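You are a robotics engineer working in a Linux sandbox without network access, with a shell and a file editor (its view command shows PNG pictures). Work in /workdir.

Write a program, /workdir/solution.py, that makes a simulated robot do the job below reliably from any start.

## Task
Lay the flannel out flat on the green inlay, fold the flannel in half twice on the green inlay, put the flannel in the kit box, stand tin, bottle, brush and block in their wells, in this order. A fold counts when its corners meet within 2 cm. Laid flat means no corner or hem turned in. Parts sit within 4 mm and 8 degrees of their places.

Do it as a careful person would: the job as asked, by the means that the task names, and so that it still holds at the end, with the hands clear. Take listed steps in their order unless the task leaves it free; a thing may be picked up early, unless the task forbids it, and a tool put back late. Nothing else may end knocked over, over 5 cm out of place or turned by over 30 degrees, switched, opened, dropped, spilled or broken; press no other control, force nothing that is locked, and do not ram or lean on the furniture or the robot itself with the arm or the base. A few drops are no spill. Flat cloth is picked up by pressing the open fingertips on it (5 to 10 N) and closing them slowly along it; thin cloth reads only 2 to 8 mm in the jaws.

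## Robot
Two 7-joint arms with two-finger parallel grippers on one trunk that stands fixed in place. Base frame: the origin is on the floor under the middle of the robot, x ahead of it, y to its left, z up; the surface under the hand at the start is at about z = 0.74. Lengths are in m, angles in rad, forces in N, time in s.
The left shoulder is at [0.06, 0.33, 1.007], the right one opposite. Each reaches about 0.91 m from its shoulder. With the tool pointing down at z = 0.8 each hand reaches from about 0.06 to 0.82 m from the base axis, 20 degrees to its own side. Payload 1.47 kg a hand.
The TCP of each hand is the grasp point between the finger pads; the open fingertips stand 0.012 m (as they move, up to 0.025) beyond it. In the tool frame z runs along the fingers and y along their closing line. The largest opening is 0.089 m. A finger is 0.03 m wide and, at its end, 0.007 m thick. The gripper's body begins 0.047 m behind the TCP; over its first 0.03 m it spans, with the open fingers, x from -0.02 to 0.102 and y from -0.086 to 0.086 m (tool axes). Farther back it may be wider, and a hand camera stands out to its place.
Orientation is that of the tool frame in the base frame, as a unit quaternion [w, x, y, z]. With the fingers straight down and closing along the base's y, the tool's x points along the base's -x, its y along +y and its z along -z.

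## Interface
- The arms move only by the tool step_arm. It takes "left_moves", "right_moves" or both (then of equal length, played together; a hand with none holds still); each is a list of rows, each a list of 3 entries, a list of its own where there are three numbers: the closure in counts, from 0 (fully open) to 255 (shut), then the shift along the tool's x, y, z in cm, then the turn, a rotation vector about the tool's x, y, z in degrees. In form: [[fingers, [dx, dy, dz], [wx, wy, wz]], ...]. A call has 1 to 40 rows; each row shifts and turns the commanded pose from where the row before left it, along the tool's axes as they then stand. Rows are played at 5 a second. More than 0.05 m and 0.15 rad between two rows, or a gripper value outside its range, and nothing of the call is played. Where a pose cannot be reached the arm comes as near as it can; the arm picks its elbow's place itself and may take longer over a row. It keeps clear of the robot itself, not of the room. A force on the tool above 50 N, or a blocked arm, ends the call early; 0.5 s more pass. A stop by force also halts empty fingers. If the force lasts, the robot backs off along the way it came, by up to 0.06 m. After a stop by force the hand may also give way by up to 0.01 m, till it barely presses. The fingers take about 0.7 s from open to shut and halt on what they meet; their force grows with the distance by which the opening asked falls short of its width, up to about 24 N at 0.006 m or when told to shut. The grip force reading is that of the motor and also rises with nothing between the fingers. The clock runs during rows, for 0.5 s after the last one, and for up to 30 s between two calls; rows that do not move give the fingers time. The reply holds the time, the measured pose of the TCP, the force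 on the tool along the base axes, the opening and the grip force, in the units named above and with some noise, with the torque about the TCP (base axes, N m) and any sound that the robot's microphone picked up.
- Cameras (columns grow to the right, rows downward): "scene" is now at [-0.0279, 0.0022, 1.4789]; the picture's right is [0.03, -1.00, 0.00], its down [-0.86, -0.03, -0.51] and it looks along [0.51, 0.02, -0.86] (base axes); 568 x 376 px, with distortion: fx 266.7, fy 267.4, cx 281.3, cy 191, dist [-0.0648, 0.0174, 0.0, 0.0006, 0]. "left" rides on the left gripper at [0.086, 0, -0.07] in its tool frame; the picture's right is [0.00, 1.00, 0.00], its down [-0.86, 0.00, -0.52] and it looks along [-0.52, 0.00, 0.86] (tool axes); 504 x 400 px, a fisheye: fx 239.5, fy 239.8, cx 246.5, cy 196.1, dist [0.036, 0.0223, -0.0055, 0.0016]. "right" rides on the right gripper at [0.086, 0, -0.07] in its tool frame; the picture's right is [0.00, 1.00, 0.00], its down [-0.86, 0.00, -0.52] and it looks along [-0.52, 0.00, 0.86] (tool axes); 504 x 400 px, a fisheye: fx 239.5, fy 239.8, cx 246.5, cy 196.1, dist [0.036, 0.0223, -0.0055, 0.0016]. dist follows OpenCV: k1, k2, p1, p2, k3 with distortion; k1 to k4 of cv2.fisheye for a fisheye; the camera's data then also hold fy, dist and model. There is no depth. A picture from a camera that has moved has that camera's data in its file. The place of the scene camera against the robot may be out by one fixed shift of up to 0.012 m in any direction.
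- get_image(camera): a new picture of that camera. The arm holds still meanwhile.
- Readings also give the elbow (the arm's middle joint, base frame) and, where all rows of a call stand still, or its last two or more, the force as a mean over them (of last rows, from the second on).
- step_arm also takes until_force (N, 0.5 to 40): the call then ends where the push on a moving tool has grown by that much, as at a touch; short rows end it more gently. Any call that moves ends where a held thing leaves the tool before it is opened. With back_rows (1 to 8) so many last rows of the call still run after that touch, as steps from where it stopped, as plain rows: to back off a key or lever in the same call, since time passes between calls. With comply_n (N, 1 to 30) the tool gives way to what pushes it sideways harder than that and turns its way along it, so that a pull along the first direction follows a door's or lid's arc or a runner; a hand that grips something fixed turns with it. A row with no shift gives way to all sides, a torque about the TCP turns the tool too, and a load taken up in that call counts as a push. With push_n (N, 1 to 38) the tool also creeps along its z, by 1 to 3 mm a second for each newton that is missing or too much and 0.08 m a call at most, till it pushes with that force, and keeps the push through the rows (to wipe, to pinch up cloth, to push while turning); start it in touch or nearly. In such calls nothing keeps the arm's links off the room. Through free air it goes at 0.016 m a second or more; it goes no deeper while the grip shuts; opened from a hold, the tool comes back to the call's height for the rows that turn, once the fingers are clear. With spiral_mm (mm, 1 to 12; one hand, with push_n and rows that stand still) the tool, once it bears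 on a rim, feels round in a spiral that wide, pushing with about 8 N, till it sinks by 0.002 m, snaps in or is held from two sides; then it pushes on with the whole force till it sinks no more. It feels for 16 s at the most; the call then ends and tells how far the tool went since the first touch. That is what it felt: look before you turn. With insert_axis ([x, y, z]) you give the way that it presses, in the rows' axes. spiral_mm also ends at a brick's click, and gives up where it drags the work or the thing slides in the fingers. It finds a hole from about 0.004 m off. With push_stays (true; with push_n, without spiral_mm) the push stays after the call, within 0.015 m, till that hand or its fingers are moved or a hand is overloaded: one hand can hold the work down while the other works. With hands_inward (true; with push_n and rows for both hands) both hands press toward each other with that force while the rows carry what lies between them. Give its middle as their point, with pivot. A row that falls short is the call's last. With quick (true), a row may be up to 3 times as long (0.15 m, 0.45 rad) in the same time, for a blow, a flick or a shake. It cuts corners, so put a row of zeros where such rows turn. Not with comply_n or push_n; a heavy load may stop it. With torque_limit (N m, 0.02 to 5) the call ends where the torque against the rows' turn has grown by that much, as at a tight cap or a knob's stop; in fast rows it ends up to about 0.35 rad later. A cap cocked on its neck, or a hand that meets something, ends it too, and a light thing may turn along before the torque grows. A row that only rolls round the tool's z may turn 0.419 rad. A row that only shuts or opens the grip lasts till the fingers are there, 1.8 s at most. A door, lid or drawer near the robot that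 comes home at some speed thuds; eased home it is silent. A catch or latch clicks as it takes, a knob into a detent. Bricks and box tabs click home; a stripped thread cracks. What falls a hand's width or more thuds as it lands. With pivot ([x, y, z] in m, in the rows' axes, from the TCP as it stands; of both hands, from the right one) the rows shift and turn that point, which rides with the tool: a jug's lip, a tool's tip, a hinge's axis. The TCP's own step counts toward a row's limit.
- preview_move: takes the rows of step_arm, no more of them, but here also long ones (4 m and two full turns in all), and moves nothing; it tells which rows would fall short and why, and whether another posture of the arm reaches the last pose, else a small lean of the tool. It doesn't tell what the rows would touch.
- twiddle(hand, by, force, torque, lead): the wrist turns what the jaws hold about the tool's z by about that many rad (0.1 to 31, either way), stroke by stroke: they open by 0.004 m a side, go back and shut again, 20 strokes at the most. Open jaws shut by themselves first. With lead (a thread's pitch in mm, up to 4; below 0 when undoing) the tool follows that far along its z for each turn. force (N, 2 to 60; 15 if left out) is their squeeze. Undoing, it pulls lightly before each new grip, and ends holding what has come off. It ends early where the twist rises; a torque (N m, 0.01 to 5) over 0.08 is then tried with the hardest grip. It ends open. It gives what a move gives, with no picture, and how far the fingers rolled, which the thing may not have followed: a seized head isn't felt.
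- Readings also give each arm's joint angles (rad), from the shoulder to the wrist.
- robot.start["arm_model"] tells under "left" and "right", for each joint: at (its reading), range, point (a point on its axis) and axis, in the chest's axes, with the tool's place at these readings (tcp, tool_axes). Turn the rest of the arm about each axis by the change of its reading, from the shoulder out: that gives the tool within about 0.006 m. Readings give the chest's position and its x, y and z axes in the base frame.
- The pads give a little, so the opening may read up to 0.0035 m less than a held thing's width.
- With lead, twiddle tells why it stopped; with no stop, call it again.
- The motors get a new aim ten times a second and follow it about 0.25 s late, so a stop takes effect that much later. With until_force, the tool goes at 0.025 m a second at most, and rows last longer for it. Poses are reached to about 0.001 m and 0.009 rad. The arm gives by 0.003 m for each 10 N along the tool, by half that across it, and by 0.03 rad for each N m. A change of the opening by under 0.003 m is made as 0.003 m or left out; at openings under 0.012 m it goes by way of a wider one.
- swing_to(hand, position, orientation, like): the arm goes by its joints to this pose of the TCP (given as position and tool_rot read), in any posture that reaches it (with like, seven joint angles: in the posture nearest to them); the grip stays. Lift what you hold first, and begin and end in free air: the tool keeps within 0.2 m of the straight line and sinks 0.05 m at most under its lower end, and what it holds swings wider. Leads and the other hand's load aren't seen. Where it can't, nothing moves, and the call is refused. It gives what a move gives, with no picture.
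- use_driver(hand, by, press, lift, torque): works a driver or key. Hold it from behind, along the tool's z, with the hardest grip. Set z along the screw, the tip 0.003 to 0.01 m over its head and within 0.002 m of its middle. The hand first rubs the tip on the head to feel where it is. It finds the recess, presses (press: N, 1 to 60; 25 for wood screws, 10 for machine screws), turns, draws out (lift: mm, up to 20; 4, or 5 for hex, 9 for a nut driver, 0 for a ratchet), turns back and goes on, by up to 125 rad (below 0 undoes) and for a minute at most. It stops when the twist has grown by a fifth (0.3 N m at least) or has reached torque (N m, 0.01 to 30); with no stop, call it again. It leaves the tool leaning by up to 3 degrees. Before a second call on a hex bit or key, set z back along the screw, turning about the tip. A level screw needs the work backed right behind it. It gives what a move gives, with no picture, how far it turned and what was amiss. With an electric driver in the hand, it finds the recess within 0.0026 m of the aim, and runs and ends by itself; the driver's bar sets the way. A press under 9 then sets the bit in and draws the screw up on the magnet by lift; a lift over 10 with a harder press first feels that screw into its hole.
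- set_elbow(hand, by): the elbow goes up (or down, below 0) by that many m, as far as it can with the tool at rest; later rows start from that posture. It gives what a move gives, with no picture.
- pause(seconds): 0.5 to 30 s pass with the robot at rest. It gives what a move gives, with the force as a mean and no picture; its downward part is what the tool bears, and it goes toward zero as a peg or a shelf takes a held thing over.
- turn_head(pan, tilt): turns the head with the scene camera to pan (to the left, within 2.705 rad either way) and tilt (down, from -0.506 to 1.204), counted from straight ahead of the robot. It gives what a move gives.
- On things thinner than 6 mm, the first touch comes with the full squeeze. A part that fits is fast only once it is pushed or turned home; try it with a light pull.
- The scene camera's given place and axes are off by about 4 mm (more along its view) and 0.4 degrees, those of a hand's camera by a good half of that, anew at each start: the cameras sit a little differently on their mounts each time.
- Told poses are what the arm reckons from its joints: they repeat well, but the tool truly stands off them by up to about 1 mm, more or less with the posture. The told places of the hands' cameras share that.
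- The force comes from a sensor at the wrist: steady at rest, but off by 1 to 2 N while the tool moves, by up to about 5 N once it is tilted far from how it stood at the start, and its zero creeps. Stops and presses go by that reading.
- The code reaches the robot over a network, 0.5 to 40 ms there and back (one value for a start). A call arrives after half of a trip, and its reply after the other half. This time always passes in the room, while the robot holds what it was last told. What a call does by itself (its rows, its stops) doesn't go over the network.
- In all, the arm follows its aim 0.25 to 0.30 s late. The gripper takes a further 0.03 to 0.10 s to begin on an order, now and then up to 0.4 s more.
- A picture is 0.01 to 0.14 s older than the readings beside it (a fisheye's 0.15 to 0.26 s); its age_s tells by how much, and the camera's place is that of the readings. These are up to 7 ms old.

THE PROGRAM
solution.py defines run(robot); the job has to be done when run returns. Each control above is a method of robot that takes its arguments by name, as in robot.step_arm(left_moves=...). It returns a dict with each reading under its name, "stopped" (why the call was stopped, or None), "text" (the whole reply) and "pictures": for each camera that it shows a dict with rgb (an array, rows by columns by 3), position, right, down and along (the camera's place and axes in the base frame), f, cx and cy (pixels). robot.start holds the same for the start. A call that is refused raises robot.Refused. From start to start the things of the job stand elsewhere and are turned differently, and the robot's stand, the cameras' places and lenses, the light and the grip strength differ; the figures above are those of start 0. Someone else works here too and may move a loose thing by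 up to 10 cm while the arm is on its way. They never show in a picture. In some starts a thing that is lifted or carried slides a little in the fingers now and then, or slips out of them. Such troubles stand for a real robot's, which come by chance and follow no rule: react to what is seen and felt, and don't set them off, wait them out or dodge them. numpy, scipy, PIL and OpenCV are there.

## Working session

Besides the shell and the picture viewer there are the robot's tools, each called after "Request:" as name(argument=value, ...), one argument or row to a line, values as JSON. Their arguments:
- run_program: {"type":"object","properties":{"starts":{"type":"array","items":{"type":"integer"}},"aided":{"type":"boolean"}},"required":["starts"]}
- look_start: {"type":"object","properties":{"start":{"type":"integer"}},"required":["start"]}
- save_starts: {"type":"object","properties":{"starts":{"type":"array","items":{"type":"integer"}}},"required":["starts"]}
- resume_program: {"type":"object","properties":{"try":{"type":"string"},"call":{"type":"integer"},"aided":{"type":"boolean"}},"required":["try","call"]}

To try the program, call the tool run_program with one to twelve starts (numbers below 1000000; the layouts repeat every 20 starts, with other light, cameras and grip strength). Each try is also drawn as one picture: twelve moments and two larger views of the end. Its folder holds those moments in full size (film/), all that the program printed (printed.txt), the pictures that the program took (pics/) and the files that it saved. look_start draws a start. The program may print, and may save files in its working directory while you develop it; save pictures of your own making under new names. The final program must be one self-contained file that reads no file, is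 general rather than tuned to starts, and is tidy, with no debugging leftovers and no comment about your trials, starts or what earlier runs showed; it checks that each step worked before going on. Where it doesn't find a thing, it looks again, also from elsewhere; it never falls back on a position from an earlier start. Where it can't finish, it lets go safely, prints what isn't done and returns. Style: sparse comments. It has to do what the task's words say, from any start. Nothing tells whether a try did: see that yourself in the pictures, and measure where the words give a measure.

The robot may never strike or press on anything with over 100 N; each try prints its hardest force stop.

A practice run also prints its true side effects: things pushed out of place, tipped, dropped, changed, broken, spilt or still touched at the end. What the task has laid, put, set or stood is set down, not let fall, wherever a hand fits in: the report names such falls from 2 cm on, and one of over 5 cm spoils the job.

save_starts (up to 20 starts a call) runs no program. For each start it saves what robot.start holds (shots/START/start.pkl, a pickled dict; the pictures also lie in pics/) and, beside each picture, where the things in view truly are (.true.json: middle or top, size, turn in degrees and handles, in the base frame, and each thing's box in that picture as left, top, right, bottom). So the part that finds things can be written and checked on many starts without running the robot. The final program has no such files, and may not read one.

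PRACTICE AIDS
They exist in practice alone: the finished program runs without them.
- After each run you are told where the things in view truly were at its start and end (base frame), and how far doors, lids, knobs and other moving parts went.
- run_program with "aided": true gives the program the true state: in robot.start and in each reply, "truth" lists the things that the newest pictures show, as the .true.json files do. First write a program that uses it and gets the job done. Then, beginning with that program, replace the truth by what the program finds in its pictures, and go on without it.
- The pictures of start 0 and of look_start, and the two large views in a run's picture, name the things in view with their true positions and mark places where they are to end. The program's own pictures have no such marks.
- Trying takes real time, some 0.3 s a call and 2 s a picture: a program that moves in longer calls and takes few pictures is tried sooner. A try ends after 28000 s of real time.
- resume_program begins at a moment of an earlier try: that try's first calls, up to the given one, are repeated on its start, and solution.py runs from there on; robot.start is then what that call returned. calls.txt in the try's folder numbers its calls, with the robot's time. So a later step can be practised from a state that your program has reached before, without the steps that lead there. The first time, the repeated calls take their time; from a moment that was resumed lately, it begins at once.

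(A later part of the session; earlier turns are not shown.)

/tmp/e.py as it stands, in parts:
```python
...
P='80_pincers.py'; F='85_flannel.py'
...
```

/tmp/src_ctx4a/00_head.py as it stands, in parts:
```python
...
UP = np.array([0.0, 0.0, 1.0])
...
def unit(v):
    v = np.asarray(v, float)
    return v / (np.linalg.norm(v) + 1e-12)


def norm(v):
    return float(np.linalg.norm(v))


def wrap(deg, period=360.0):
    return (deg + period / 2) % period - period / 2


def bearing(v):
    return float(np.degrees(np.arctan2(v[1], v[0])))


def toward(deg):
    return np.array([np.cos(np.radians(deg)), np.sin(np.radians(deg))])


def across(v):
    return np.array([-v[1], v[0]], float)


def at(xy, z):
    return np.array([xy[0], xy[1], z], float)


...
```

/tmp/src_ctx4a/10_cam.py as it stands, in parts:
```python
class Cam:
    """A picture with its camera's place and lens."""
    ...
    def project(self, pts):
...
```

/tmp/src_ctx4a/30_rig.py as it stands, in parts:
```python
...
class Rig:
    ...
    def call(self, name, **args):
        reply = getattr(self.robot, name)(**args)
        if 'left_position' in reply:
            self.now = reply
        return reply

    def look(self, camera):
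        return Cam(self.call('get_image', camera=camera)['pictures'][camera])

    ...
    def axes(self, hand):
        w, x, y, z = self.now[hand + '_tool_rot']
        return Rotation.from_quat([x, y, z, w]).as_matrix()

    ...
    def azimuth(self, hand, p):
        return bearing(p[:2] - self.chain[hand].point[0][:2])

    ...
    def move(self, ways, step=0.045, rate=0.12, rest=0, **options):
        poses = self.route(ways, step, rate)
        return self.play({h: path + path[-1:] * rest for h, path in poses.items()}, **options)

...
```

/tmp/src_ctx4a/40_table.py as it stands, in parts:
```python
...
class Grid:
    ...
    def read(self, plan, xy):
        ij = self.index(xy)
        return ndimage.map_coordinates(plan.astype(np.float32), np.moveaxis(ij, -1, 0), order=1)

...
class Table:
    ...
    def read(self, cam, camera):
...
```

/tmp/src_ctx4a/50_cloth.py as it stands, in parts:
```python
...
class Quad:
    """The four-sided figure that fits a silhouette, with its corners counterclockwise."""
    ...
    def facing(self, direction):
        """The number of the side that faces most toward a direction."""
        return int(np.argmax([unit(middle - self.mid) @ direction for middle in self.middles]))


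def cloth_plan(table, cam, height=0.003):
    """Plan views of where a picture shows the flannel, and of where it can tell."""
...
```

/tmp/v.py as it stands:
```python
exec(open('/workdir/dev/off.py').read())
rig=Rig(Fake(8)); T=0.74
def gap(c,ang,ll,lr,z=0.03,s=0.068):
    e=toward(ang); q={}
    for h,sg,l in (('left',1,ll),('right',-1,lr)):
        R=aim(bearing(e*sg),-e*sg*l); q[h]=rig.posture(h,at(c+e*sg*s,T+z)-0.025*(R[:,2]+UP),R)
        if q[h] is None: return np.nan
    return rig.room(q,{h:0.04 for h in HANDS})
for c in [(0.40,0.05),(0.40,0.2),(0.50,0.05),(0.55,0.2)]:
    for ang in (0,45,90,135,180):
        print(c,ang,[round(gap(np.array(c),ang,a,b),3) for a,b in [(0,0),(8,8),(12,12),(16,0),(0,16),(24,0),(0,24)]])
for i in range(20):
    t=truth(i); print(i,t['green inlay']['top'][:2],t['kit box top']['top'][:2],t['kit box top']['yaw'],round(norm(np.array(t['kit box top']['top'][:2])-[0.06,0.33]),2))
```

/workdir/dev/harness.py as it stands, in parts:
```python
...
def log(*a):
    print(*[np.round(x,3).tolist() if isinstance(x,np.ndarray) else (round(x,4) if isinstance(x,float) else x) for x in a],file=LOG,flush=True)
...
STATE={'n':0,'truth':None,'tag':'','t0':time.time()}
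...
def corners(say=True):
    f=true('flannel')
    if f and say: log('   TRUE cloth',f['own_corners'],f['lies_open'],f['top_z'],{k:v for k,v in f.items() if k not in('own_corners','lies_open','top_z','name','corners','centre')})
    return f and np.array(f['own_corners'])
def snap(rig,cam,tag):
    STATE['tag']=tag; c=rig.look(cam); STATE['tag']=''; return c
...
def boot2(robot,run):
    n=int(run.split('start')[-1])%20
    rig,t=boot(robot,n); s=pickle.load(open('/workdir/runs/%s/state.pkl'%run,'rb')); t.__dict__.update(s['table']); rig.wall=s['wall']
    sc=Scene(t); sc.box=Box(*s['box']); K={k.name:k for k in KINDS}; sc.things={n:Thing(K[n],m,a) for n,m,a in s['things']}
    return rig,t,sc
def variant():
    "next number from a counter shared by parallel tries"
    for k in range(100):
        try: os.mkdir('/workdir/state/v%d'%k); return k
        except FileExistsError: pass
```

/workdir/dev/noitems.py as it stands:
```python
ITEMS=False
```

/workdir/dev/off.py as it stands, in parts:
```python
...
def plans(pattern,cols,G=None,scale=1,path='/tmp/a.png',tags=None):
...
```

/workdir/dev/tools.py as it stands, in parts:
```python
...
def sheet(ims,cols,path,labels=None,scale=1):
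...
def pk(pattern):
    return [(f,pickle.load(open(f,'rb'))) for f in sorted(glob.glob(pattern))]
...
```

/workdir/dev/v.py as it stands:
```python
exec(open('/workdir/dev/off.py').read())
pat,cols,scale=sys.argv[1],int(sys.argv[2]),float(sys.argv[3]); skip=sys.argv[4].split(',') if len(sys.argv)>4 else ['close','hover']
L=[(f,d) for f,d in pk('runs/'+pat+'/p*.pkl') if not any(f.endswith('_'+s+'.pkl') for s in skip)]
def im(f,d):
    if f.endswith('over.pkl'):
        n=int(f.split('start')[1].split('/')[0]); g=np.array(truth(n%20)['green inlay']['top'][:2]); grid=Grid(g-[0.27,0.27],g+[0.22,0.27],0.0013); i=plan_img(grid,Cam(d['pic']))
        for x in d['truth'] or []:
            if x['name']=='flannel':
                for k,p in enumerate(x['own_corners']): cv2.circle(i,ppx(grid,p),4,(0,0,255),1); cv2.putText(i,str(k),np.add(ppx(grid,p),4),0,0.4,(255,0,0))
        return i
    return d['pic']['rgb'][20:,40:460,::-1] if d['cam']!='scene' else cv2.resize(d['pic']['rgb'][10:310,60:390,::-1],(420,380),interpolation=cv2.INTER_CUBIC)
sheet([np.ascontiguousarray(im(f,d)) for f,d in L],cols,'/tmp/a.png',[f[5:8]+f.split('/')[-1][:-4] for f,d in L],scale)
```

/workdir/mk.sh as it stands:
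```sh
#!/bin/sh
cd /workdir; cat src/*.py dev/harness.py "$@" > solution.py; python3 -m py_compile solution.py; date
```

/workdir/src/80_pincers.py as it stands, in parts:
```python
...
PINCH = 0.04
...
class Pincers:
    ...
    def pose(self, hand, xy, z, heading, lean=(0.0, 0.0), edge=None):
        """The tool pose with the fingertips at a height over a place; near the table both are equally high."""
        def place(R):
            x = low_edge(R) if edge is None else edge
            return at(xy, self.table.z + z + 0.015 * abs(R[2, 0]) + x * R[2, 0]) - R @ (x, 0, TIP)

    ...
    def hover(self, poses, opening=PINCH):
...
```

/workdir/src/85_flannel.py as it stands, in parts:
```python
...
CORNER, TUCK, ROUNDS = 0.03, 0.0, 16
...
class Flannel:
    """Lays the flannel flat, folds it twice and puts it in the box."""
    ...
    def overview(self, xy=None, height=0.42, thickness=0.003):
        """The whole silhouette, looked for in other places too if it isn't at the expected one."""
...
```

```bash
cd /workdir; cat > lg.sh <<'EOF'
#!/bin/bash
# compact cloth log: ./lg.sh 027 [starts]
r=$1; shift
for d in $(if [ $# -gt 0 ]; then for n in "$@"; do echo runs/${r}_start$n; done; else ls -d runs/${r}_start* | sort -V; fi); do echo "== $d"
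grep -E "^(variant|VIEW|DRAW|SPREAD|PINCH|GOFAIL|GONE|MOVED|ABANDON|SQUARE_UP|FLATTEN|FOLD|FOLDED|INTO_BOX|INBOX|FETCH|CRASH|END|NOTE)" $d/log.txt | sed -E 's/^SPREAD.*, (-?1)\)/s\1/; s/^PINCH [0-9]+ True/P/; s/^DRAW [0-9]+ True/D/; s/, /,/g; s/0\.00//g; s/ FR,FL,NL,NR//; s/area 0?/a/; s/sides //; s/diag //; s/blunt /b/; s/stray /s/; s/open 0?//; s/ \| / /' | tr '\n' ' ' | sed 's/VIEW/\n/g'; echo; done
EOF
chmod +x lg.sh; ./lg.sh 027 | sed -E 's/ d \[[0-9,]+\]//'; python3 -c "
exec(open('dev/off.py').read())
ims,lb=plans('runs/027_start[0-4]',7,tags=['over'])
sheet(ims,7,'/tmp/a.png',lb,0.85)
"
```

```text
== runs/027_start0
variant 0.03 0 
 6 a.27 [190,247,357,47] [380,198] b77 s21 .26  P [32] D P [23] D P [23] 
 37 a.67 [323,303,137,339] [446,309] b29 s20 .65  SPREAD None P [2] D P [32] 
 57 a.68 [288,299,140,355] [433,330] b22 s13 .66  s-1 P [23,0.0101] 
 72 a.84 [291,269,313,266] [417,389] b11 s28 .81 tuck [15,39,36,5] s1 P [29,2] 
 86 a.88 [310,273,292,292] [424,401] b22 s19 .86 tuck [10,23,42,3] s-1 P [2,29] 
 101 a.97 [301,309,310,308] [437,432] b20 s13 .94 tuck [3,25,18,8] 
== runs/027_start1
variant 0.04 0 
 7 a.28 [234,186,310,29] [324,237] b31 s22 .26  P [2] D P [31] 
 28 a.45 [83,324,326,259] [406,223] b21 s20 .44  SPREAD None GONE left [0.557,0.01] DRAW 30 False ABANDON 30 
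 33 a.45 [77,332,329,258] [409,225] b24 s21 .44  SPREAD None P [17] D P [24] 
 54 a.36 [230,247,151,366] [467,194] b42 s20 .35  P [24] D P [2] 
 77 a.57 [302,309,89,364] [442,289] b27 s15 .55  s-1 P [24,24] 
 92 a.91 [311,286,285,304] [427,411] b12 s8 .87 tuck [1,11,19,34] 
== runs/027_start2
variant 0.03 0.02 
 4 a.29 [290,167,29,363] [377,177] b86 s31 .28  P [2] D P [2] 
 24 a.52 [295,322,27,409] [434,312] b13 s14 .52  s-1 P [24,24] 
 39 a.53 [300,305,89,359] [444,266] b14 s8 .52  s-1 P [0.0105,24] 
 53 a.93 [315,276,298,316] [441,410] b23 s17 .92 tuck [33,7,22,1] s1 P [24,24] 
 69 a.86 [301,263,310,275] [411,403] b9 s11 .82 tuck [24,5,1,22] s1 P [2,17] 
 84 a.94 [313,298,290,311] [437,419] b30 s22 .92 tuck [12,6,9,45] 
== runs/027_start3
variant 0.04 0.02 
 4 a.29 [249,172,36,295] [307,192] b46 s28 .28  P [32] D P [19] D P [49] 
 35 a.37 [126,330,374,192] [455,170] b108 s26 .36  P [27] D P [24] 
 56 a.47 [185,300,114,313] [367,309] b10 s36 .46  s-1 P [19,16] 
 70 a.97 [298,302,313,308] [441,422] b6 s5 .93 tuck [7,1,7,2] s1 P [19,19] 
 84 a.92 [310,281,299,306] [424,422] b17 s14 .89 tuck [17,3,6,22] s1 P [19,24] 
 98 a.88 [313,312,290,260] [429,399] b34 s24 .84 tuck [22,5,11,65] 
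== runs/027_start4
variant 0.03 0 
 9 a.28 [320,125,78,400] [414,168] b131 s27 .27  P [19] D P [68] D P [19] 
 45 a.31 [257,139,171,290] [387,158] b37 s19 .3  P [28] D P [31] 
 66 a.44 [276,289,15,403] [415,286] b10 s17 .44  s-1 P [25,28] 
 80 a.83 [313,246,282,290] [411,388] b18 s13 .8 tuck [38,5,31,20] SPREAD None P [25] D P [43] D P [25] 
 115 a.33 [349,171,273,187] [458,197] b27 s12 .33  P [25] D P [28] 
 136 a.29 [16,449,260,248] [436,255] b12 s17 .29  
== runs/027_start5
variant 0.03 0 
 7 a.30 [213,254,361,38] [386,213] b71 s23 .3  P [2] D P [2] D P [36] 
 39 a.36 [452,21,196,359] [471,188] b40 s16 .36  P [28] D P [28] 
 59 a.43 [16,385,274,292] [401,283] b22 s20 .42  SPREAD None P [28] D P [92] 
 79 a.36 [261,245,14,389] [398,245] b6 s23 .36  P [16] D P [28] 
 100 a.45 [252,175,168,305] [383,227] b13 s41 .44  SPREAD None P [28] D P [24] 
 120 a.50 [235,268,117,314] [387,276] b10 s22 .48  
== runs/027_start6
variant 0.04 0 
 6 a.30 [203,235,325,46] [346,216] b49 s18 .29  P [31] D P [2] D P [2] 
 38 a.73 [303,312,151,347] [437,343] b10 s11 .71 tuck [138,8,4,6] s-1 P [2,2] 
 52 a.94 [304,296,310,300] [437,418] b22 s16 .9 tuck [4,10,51,26] s1 P [2,2] 
 66 a.96 [306,303,315,294] [430,432] b26 s18 .92 tuck [22,19,55,21] SPREAD None P [2] D P [2] D P [23] 
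 98 a.42 [247,243,139,416] [470,248] b113 s36 .41  SPREAD None P [31] D P [35] D P [23] 
 131 a.51 [333,78,252,282] [342,308] b13 s19 .49  
== runs/027_start7
variant 0.03 0.02 
 6 a.26 [217,187,300,44] [326,216] b33 s14 .25  P [19] D P [19] 
 26 a.52 [320,309,5,443] [439,309] b10 s10 .51  s-1 P [34,87] 
 41 a.54 [325,297,175,290] [464,228] b22 s9 .53  s-1 P [23,27] 
 55 a.51 [328,249,122,336] [448,228] b30 s12 .5  SPREAD None P [23] D P [27] 
 75 a.43 [293,282,15,415] [403,283] b8 s21 .42  s-1 P [3,27] 
 90 a.51 [316,266,166,270] [432,223] b15 s29 .5  
== runs/027_start8
variant 0.04 0.02 
 6 a.31 [247,195,38,300] [313,215] b33 s25 .3  P [2] D P [2] 
 27 a.62 [295,314,86,382] [439,322] b8 s5 .61  s-1 P [24,24] 
 41 a.90 [304,267,293,317] [429,404] b15 s12 .87 tuck [25,6,21,14] s1 P [24,2] 
 54 a.96 [307,308,309,298] [436,428] b17 s12 .93 tuck [31,1,8,32] s1 P [0.0104,2] 
 68 a.98 [309,314,307,299] [444,424] b15 s11 .94 tuck [30,2,7,27] SPREAD None P [2] D P [28] 
 88 a.74 [295,304,175,325] [418,355] b20 s14 .71 tuck [102,15,27,13] 
== runs/027_start9
variant 0.03 0 
 6 a.32 [250,223,313,23] [324,256] b37 s26 .29  P [43] D P [23] D P [23] 
 37 a.64 [271,318,149,326] [434,314] b17 s23 .62  s-1 P [2,2] 
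 52 a.96 [302,297,311,307] [434,427] b23 s16 .92 tuck [34,6,2,8] s-1 P [23,29] 
 66 a.93 [296,286,310,313] [422,429] b27 s18 .89 tuck [38,5,7,7] s-1 P [2,23] 
 80 a.95 [298,296,311,310] [435,424] b23 s16 .91 tuck [34,5,8,7] s-1 P [23,23] 
 94 a.86 [305,243,300,319] [409,413] b30 s21 .83 tuck [42,5,21,14] 
```

View /tmp/a.png

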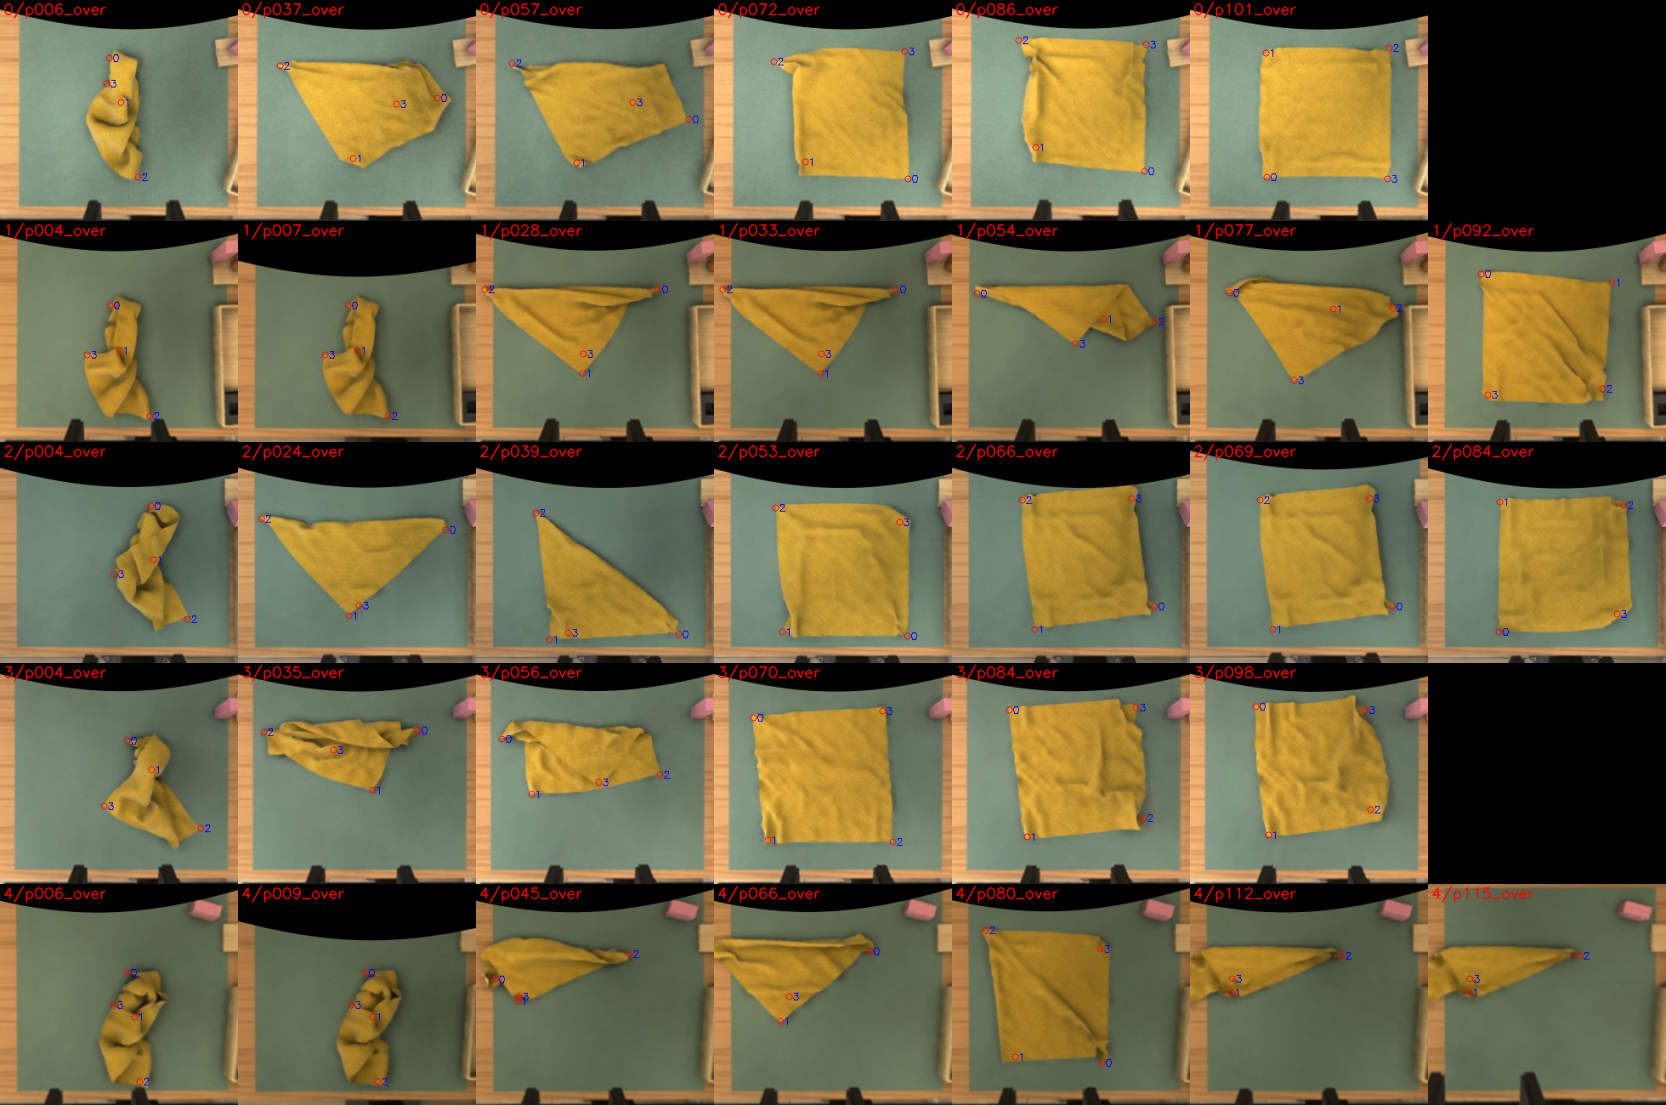

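```bash
cd /workdir && python3 -c "
exec(open('dev/off.py').read())
ims=[];lb=[]
for n in (0,2,3,6,8,9):
  for f,d in pk('runs/027_start%d/p*_close.pkl'%n):
    fl=[x for x in d['truth'] if x['name']=='flannel']
    if not fl or fl[0]['lies_open']<0.8: continue
    C=np.array(fl[0]['own_corners']); p=np.array(d['last'][d['cam']+'_position']); k=np.argmin(np.linalg.norm(C[:,:2]-p[:2],axis=1)); c=Cam(d['pic'])
    u,v=c.project(C[k]); u0=int(np.clip(u-70,0,364)); v0=int(np.clip(v-60,0,280))
    i=cv2.resize(c.rgb[v0:v0+120,u0:u0+140,::-1],None,fx=2,fy=2,interpolation=cv2.INTER_CUBIC); cv2.circle(i,(int(2*(u-u0)),int(2*(v-v0))),3,(0,0,255),1)
    ims.append(i); lb.append(f[14:-10]+' z%d'%round((C[k,2]-0.74)*1e3))
print(len(ims)); sheet(ims[:24],6,'/tmp/a.png',lb,1.0)
"
```

```text
26
```

View /tmp/a.png

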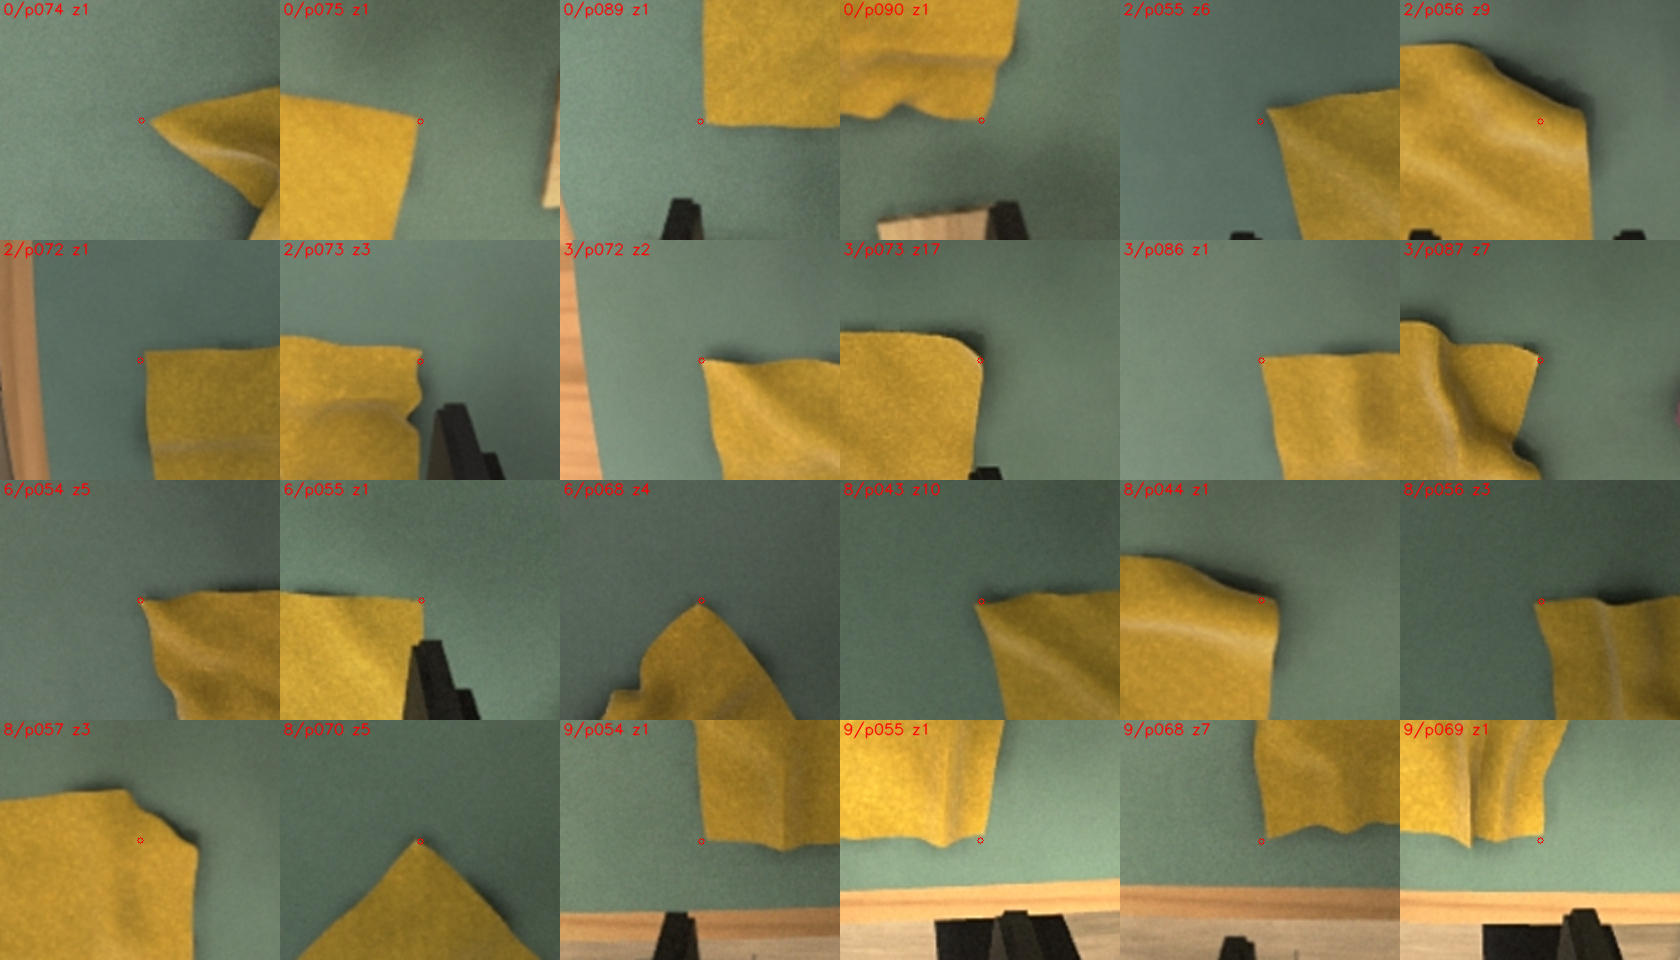

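```bash
cd /workdir
cat > dev/x5.py <<'EOF'
def run(robot):
    rig,t,sc=boot2(robot,'022_start8'); f=Flannel(sc); hands=f.hands; V=variant(); log('variant',V)
    shape=f.overview(); q=Quad(shape); k0=q.facing(toward(0)); h='right'
    for k,A,F in ((k0,0.007,3),((k0+3)%4,0.0,3)):
        c=q.corners[k]; inward=unit(q.mid-c); hd=wrap(bearing(inward)+90-rig.azimuth(h,c),180)+rig.azimuth(h,c)
        def edge():
            hands.hover({h:hands.pose(h,c+0.01*inward,0.0,hd)},0.03); STATE['tag']='c%d'%k
            m=cloth_plan(t,t.look(h),0.004)[0]; P=t.grid.xy[m]; P=P[np.abs((P-c)@across(inward))<0.02]; d=((P-c)@inward).min()
            C=corners(False); j=np.argmin(np.linalg.norm(C[:,:2]-c,axis=1)); log('NOTE edge %.0f tip %.0f side %.0f z %.0f'%(d*1e3,(C[j,:2]-c)@inward*1e3,(C[j,:2]-c)@across(inward)*1e3,(C[j,2]-t.z)*1e3)); return d
        for n in range(3):
            d=edge(); p=hands.pose(h,c+(d+A)*inward,0.004,hd)
            rig.move({h:[(p[0]+UP*0.03,p[1],0.0),(p[0]+UP*0.03,None),p]},0.02)
            w=(rig.axes(h).T@at(inward,0)*0.5).tolist()
            rig.call('step_arm',push_n=F,right_moves=[[255,[0,0,0],[0,0,0]]]*3+[[255,w,[0,0,0]]]*5); snap(rig,h,'slid')
            rig.move({h:[(rig.place(h)+UP*0.04,None)]})
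        edge()
    f.overview()
EOF
rm -rf state/v*; ./mk.sh dev/h2.py dev/h3.py dev/noitems.py dev/x5.py
```

```text
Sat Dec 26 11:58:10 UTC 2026
```

Request:
resume_program(
  try="027_start8",
  call=54,
  aided=true,
)

```text
start 8: the program ran to its end; ended at 168 s after 46 calls; force stops 0; side effects: none; picture: runs/028_start8/film.png
truly, at the start (base frame, m): flannel middle [0.505, 0.189, 0.755], its own corners [[0.61, 0.185, 0.741], [0.507, 0.177, 0.741], [0.357, 0.114, 0.741], [0.549, 0.271, 0.741]], 30% lying open; green inlay top [0.52, 0.2, 0.74], turned -90.0 degrees; kit box top [0.423, -0.146, 0.746], turned -177.0 degrees; kit box middle [0.425, -0.179, 0.755], turned -177.0 degrees; polish tin middle [0.626, -0.235, 0.763], turned 130.0 degrees; cleaner bottle middle [0.721, -0.258, 0.751], turned -88.0 degrees; round brush middle [0.633, -0.134, 0.773], turned -20.0 degrees; buffing block middle [0.63, -0.048, 0.776], turned 11.0 degrees; small goods board middle [0.644, -0.16, 0.743], turned -88.0 degrees
truly, at the end (base frame, m): flannel middle [0.488, 0.173, 0.743], its own corners [[0.35, 0.022, 0.741], [0.335, 0.31, 0.753], [0.636, 0.329, 0.743], [0.62, 0.06, 0.742]], 92% lying open; green inlay top [0.52, 0.2, 0.74], turned -90.0 degrees; kit box top [0.423, -0.146, 0.746], turned -177.0 degrees; kit box middle [0.425, -0.179, 0.755], turned -177.0 degrees; polish tin middle [0.626, -0.235, 0.763], turned 130.0 degrees; cleaner bottle middle [0.721, -0.258, 0.751], turned -88.0 degrees; round brush middle [0.633, -0.134, 0.773], turned -20.0 degrees; buffing block middle [0.63, -0.048, 0.776], turned 11.0 degrees; small goods board middle [0.644, -0.16, 0.743], turned -88.0 degrees
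```

```bash
cd /workdir; grep -E "^(NOTE|VIEW|CRASH)" runs/028_start8/log.txt | cut -c1-170; python3 dev/v.py 028_start8 6 0.66
```

```text
VIEW 3 area 0.96 sides [306, 307, 308, 298] diag [435, 426] blunt 17 stray 12 | open 0.93 d [278, 302, 278, 265, 404, 389] tuck FR,FL,NL,NR [30, 2, 7, 31]
NOTE edge 15 tip 31 side 2 z 3
NOTE edge 25 tip 41 side -1 z 3
NOTE edge 25 tip 41 side -4 z 3
NOTE edge 24 tip 39 side -2 z 2
NOTE edge 19 tip 31 side 3 z 0
NOTE edge 16 tip 15 side 2 z 1
NOTE edge 14 tip 15 side 2 z 1
NOTE edge 14 tip 16 side 3 z 1
VIEW 46 area 0.95 sides [308, 310, 305, 293] diag [437, 423] blunt 20 stray 14 | open 0.92 d [289, 302, 269, 273, 420, 379] tuck FR,FL,NL,NR [34, 1, 8, 17]
```

View /tmp/a.png

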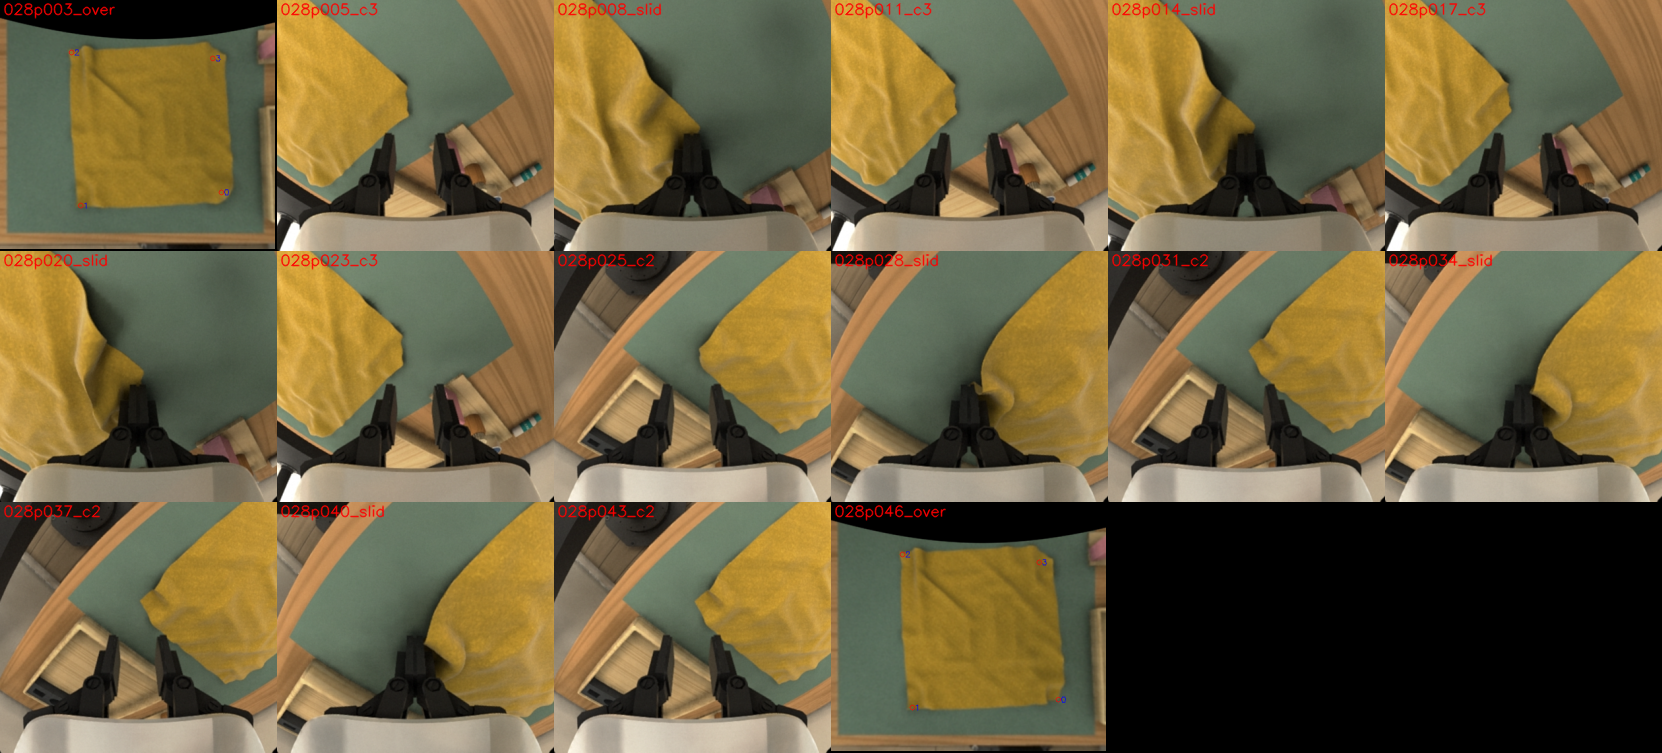

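```bash
cd /workdir; wc -l src/*.py dev/*.py; cat dev/x5.py
```

```text
    78 src/00_head.py
    67 src/10_cam.py
    50 src/20_kin.py
   237 src/30_rig.py
   210 src/40_table.py
    83 src/50_cloth.py
   110 src/60_box.py
   195 src/70_things.py
   132 src/72_scene.py
   260 src/75_stow.py
   171 src/80_pincers.py
   397 src/85_flannel.py
    18 src/90_run.py
    93 dev/base.py
    54 dev/cam.py
    35 dev/dry.py
    75 dev/drycloth.py
    11 dev/dryrun.py
    18 dev/e1.py
    16 dev/e10.py
    42 dev/e11.py
    46 dev/e12.py
    64 dev/e13.py
    75 dev/e14.py
    22 dev/e15.py
    14 dev/e16.py
    10 dev/e17.py
    30 dev/e2.py
    17 dev/e3.py
    54 dev/e4.py
    89 dev/e5.py
    39 dev/e6.py
    27 dev/e7.py
    23 dev/e8.py
    26 dev/e9.py
    24 dev/h2.py
    32 dev/h3.py
    60 dev/harness.py
     1 dev/items.py
    45 dev/kin.py
     6 dev/mkstate.py
     1 dev/noitems.py
    35 dev/off.py
    20 dev/p1.py
    27 dev/plancheck.py
    30 dev/tools.py
    12 dev/v.py
    19 dev/x1.py
    25 dev/x2.py
    25 dev/x3.py
     8 dev/x4.py
    17 dev/x5.py
  3275 total
def run(robot):
    rig,t,sc=boot2(robot,'022_start8'); f=Flannel(sc); hands=f.hands; V=variant(); log('variant',V)
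    shape=f.overview(); q=Quad(shape); k0=q.facing(toward(0)); h='right'
    for k,A,F in ((k0,0.007,3),((k0+3)%4,0.0,3)):
        c=q.corners[k]; inward=unit(q.mid-c); hd=wrap(bearing(inward)+90-rig.azimuth(h,c),180)+rig.azimuth(h,c)
        def edge():
            hands.hover({h:hands.pose(h,c+0.01*inward,0.0,hd)},0.03); STATE['tag']='c%d'%k
            m=cloth_plan(t,t.look(h),0.004)[0]; P=t.grid.xy[m]; P=P[np.abs((P-c)@across(inward))<0.02]; d=((P-c)@inward).min()
            C=corners(False); j=np.argmin(np.linalg.norm(C[:,:2]-c,axis=1)); log('NOTE edge %.0f tip %.0f side %.0f z %.0f'%(d*1e3,(C[j,:2]-c)@inward*1e3,(C[j,:2]-c)@across(inward)*1e3,(C[j,2]-t.z)*1e3)); return d
        for n in range(3):
            d=edge(); p=hands.pose(h,c+(d+A)*inward,0.004,hd)
            rig.move({h:[(p[0]+UP*0.03,p[1],0.0),(p[0]+UP*0.03,None),p]},0.02)
            w=(rig.axes(h).T@at(inward,0)*0.5).tolist()
            rig.call('step_arm',push_n=F,right_moves=[[255,[0,0,0],[0,0,0]]]*3+[[255,w,[0,0,0]]]*5); snap(rig,h,'slid')
            rig.move({h:[(rig.place(h)+UP*0.04,None)]})
        edge()
    f.overview()
```

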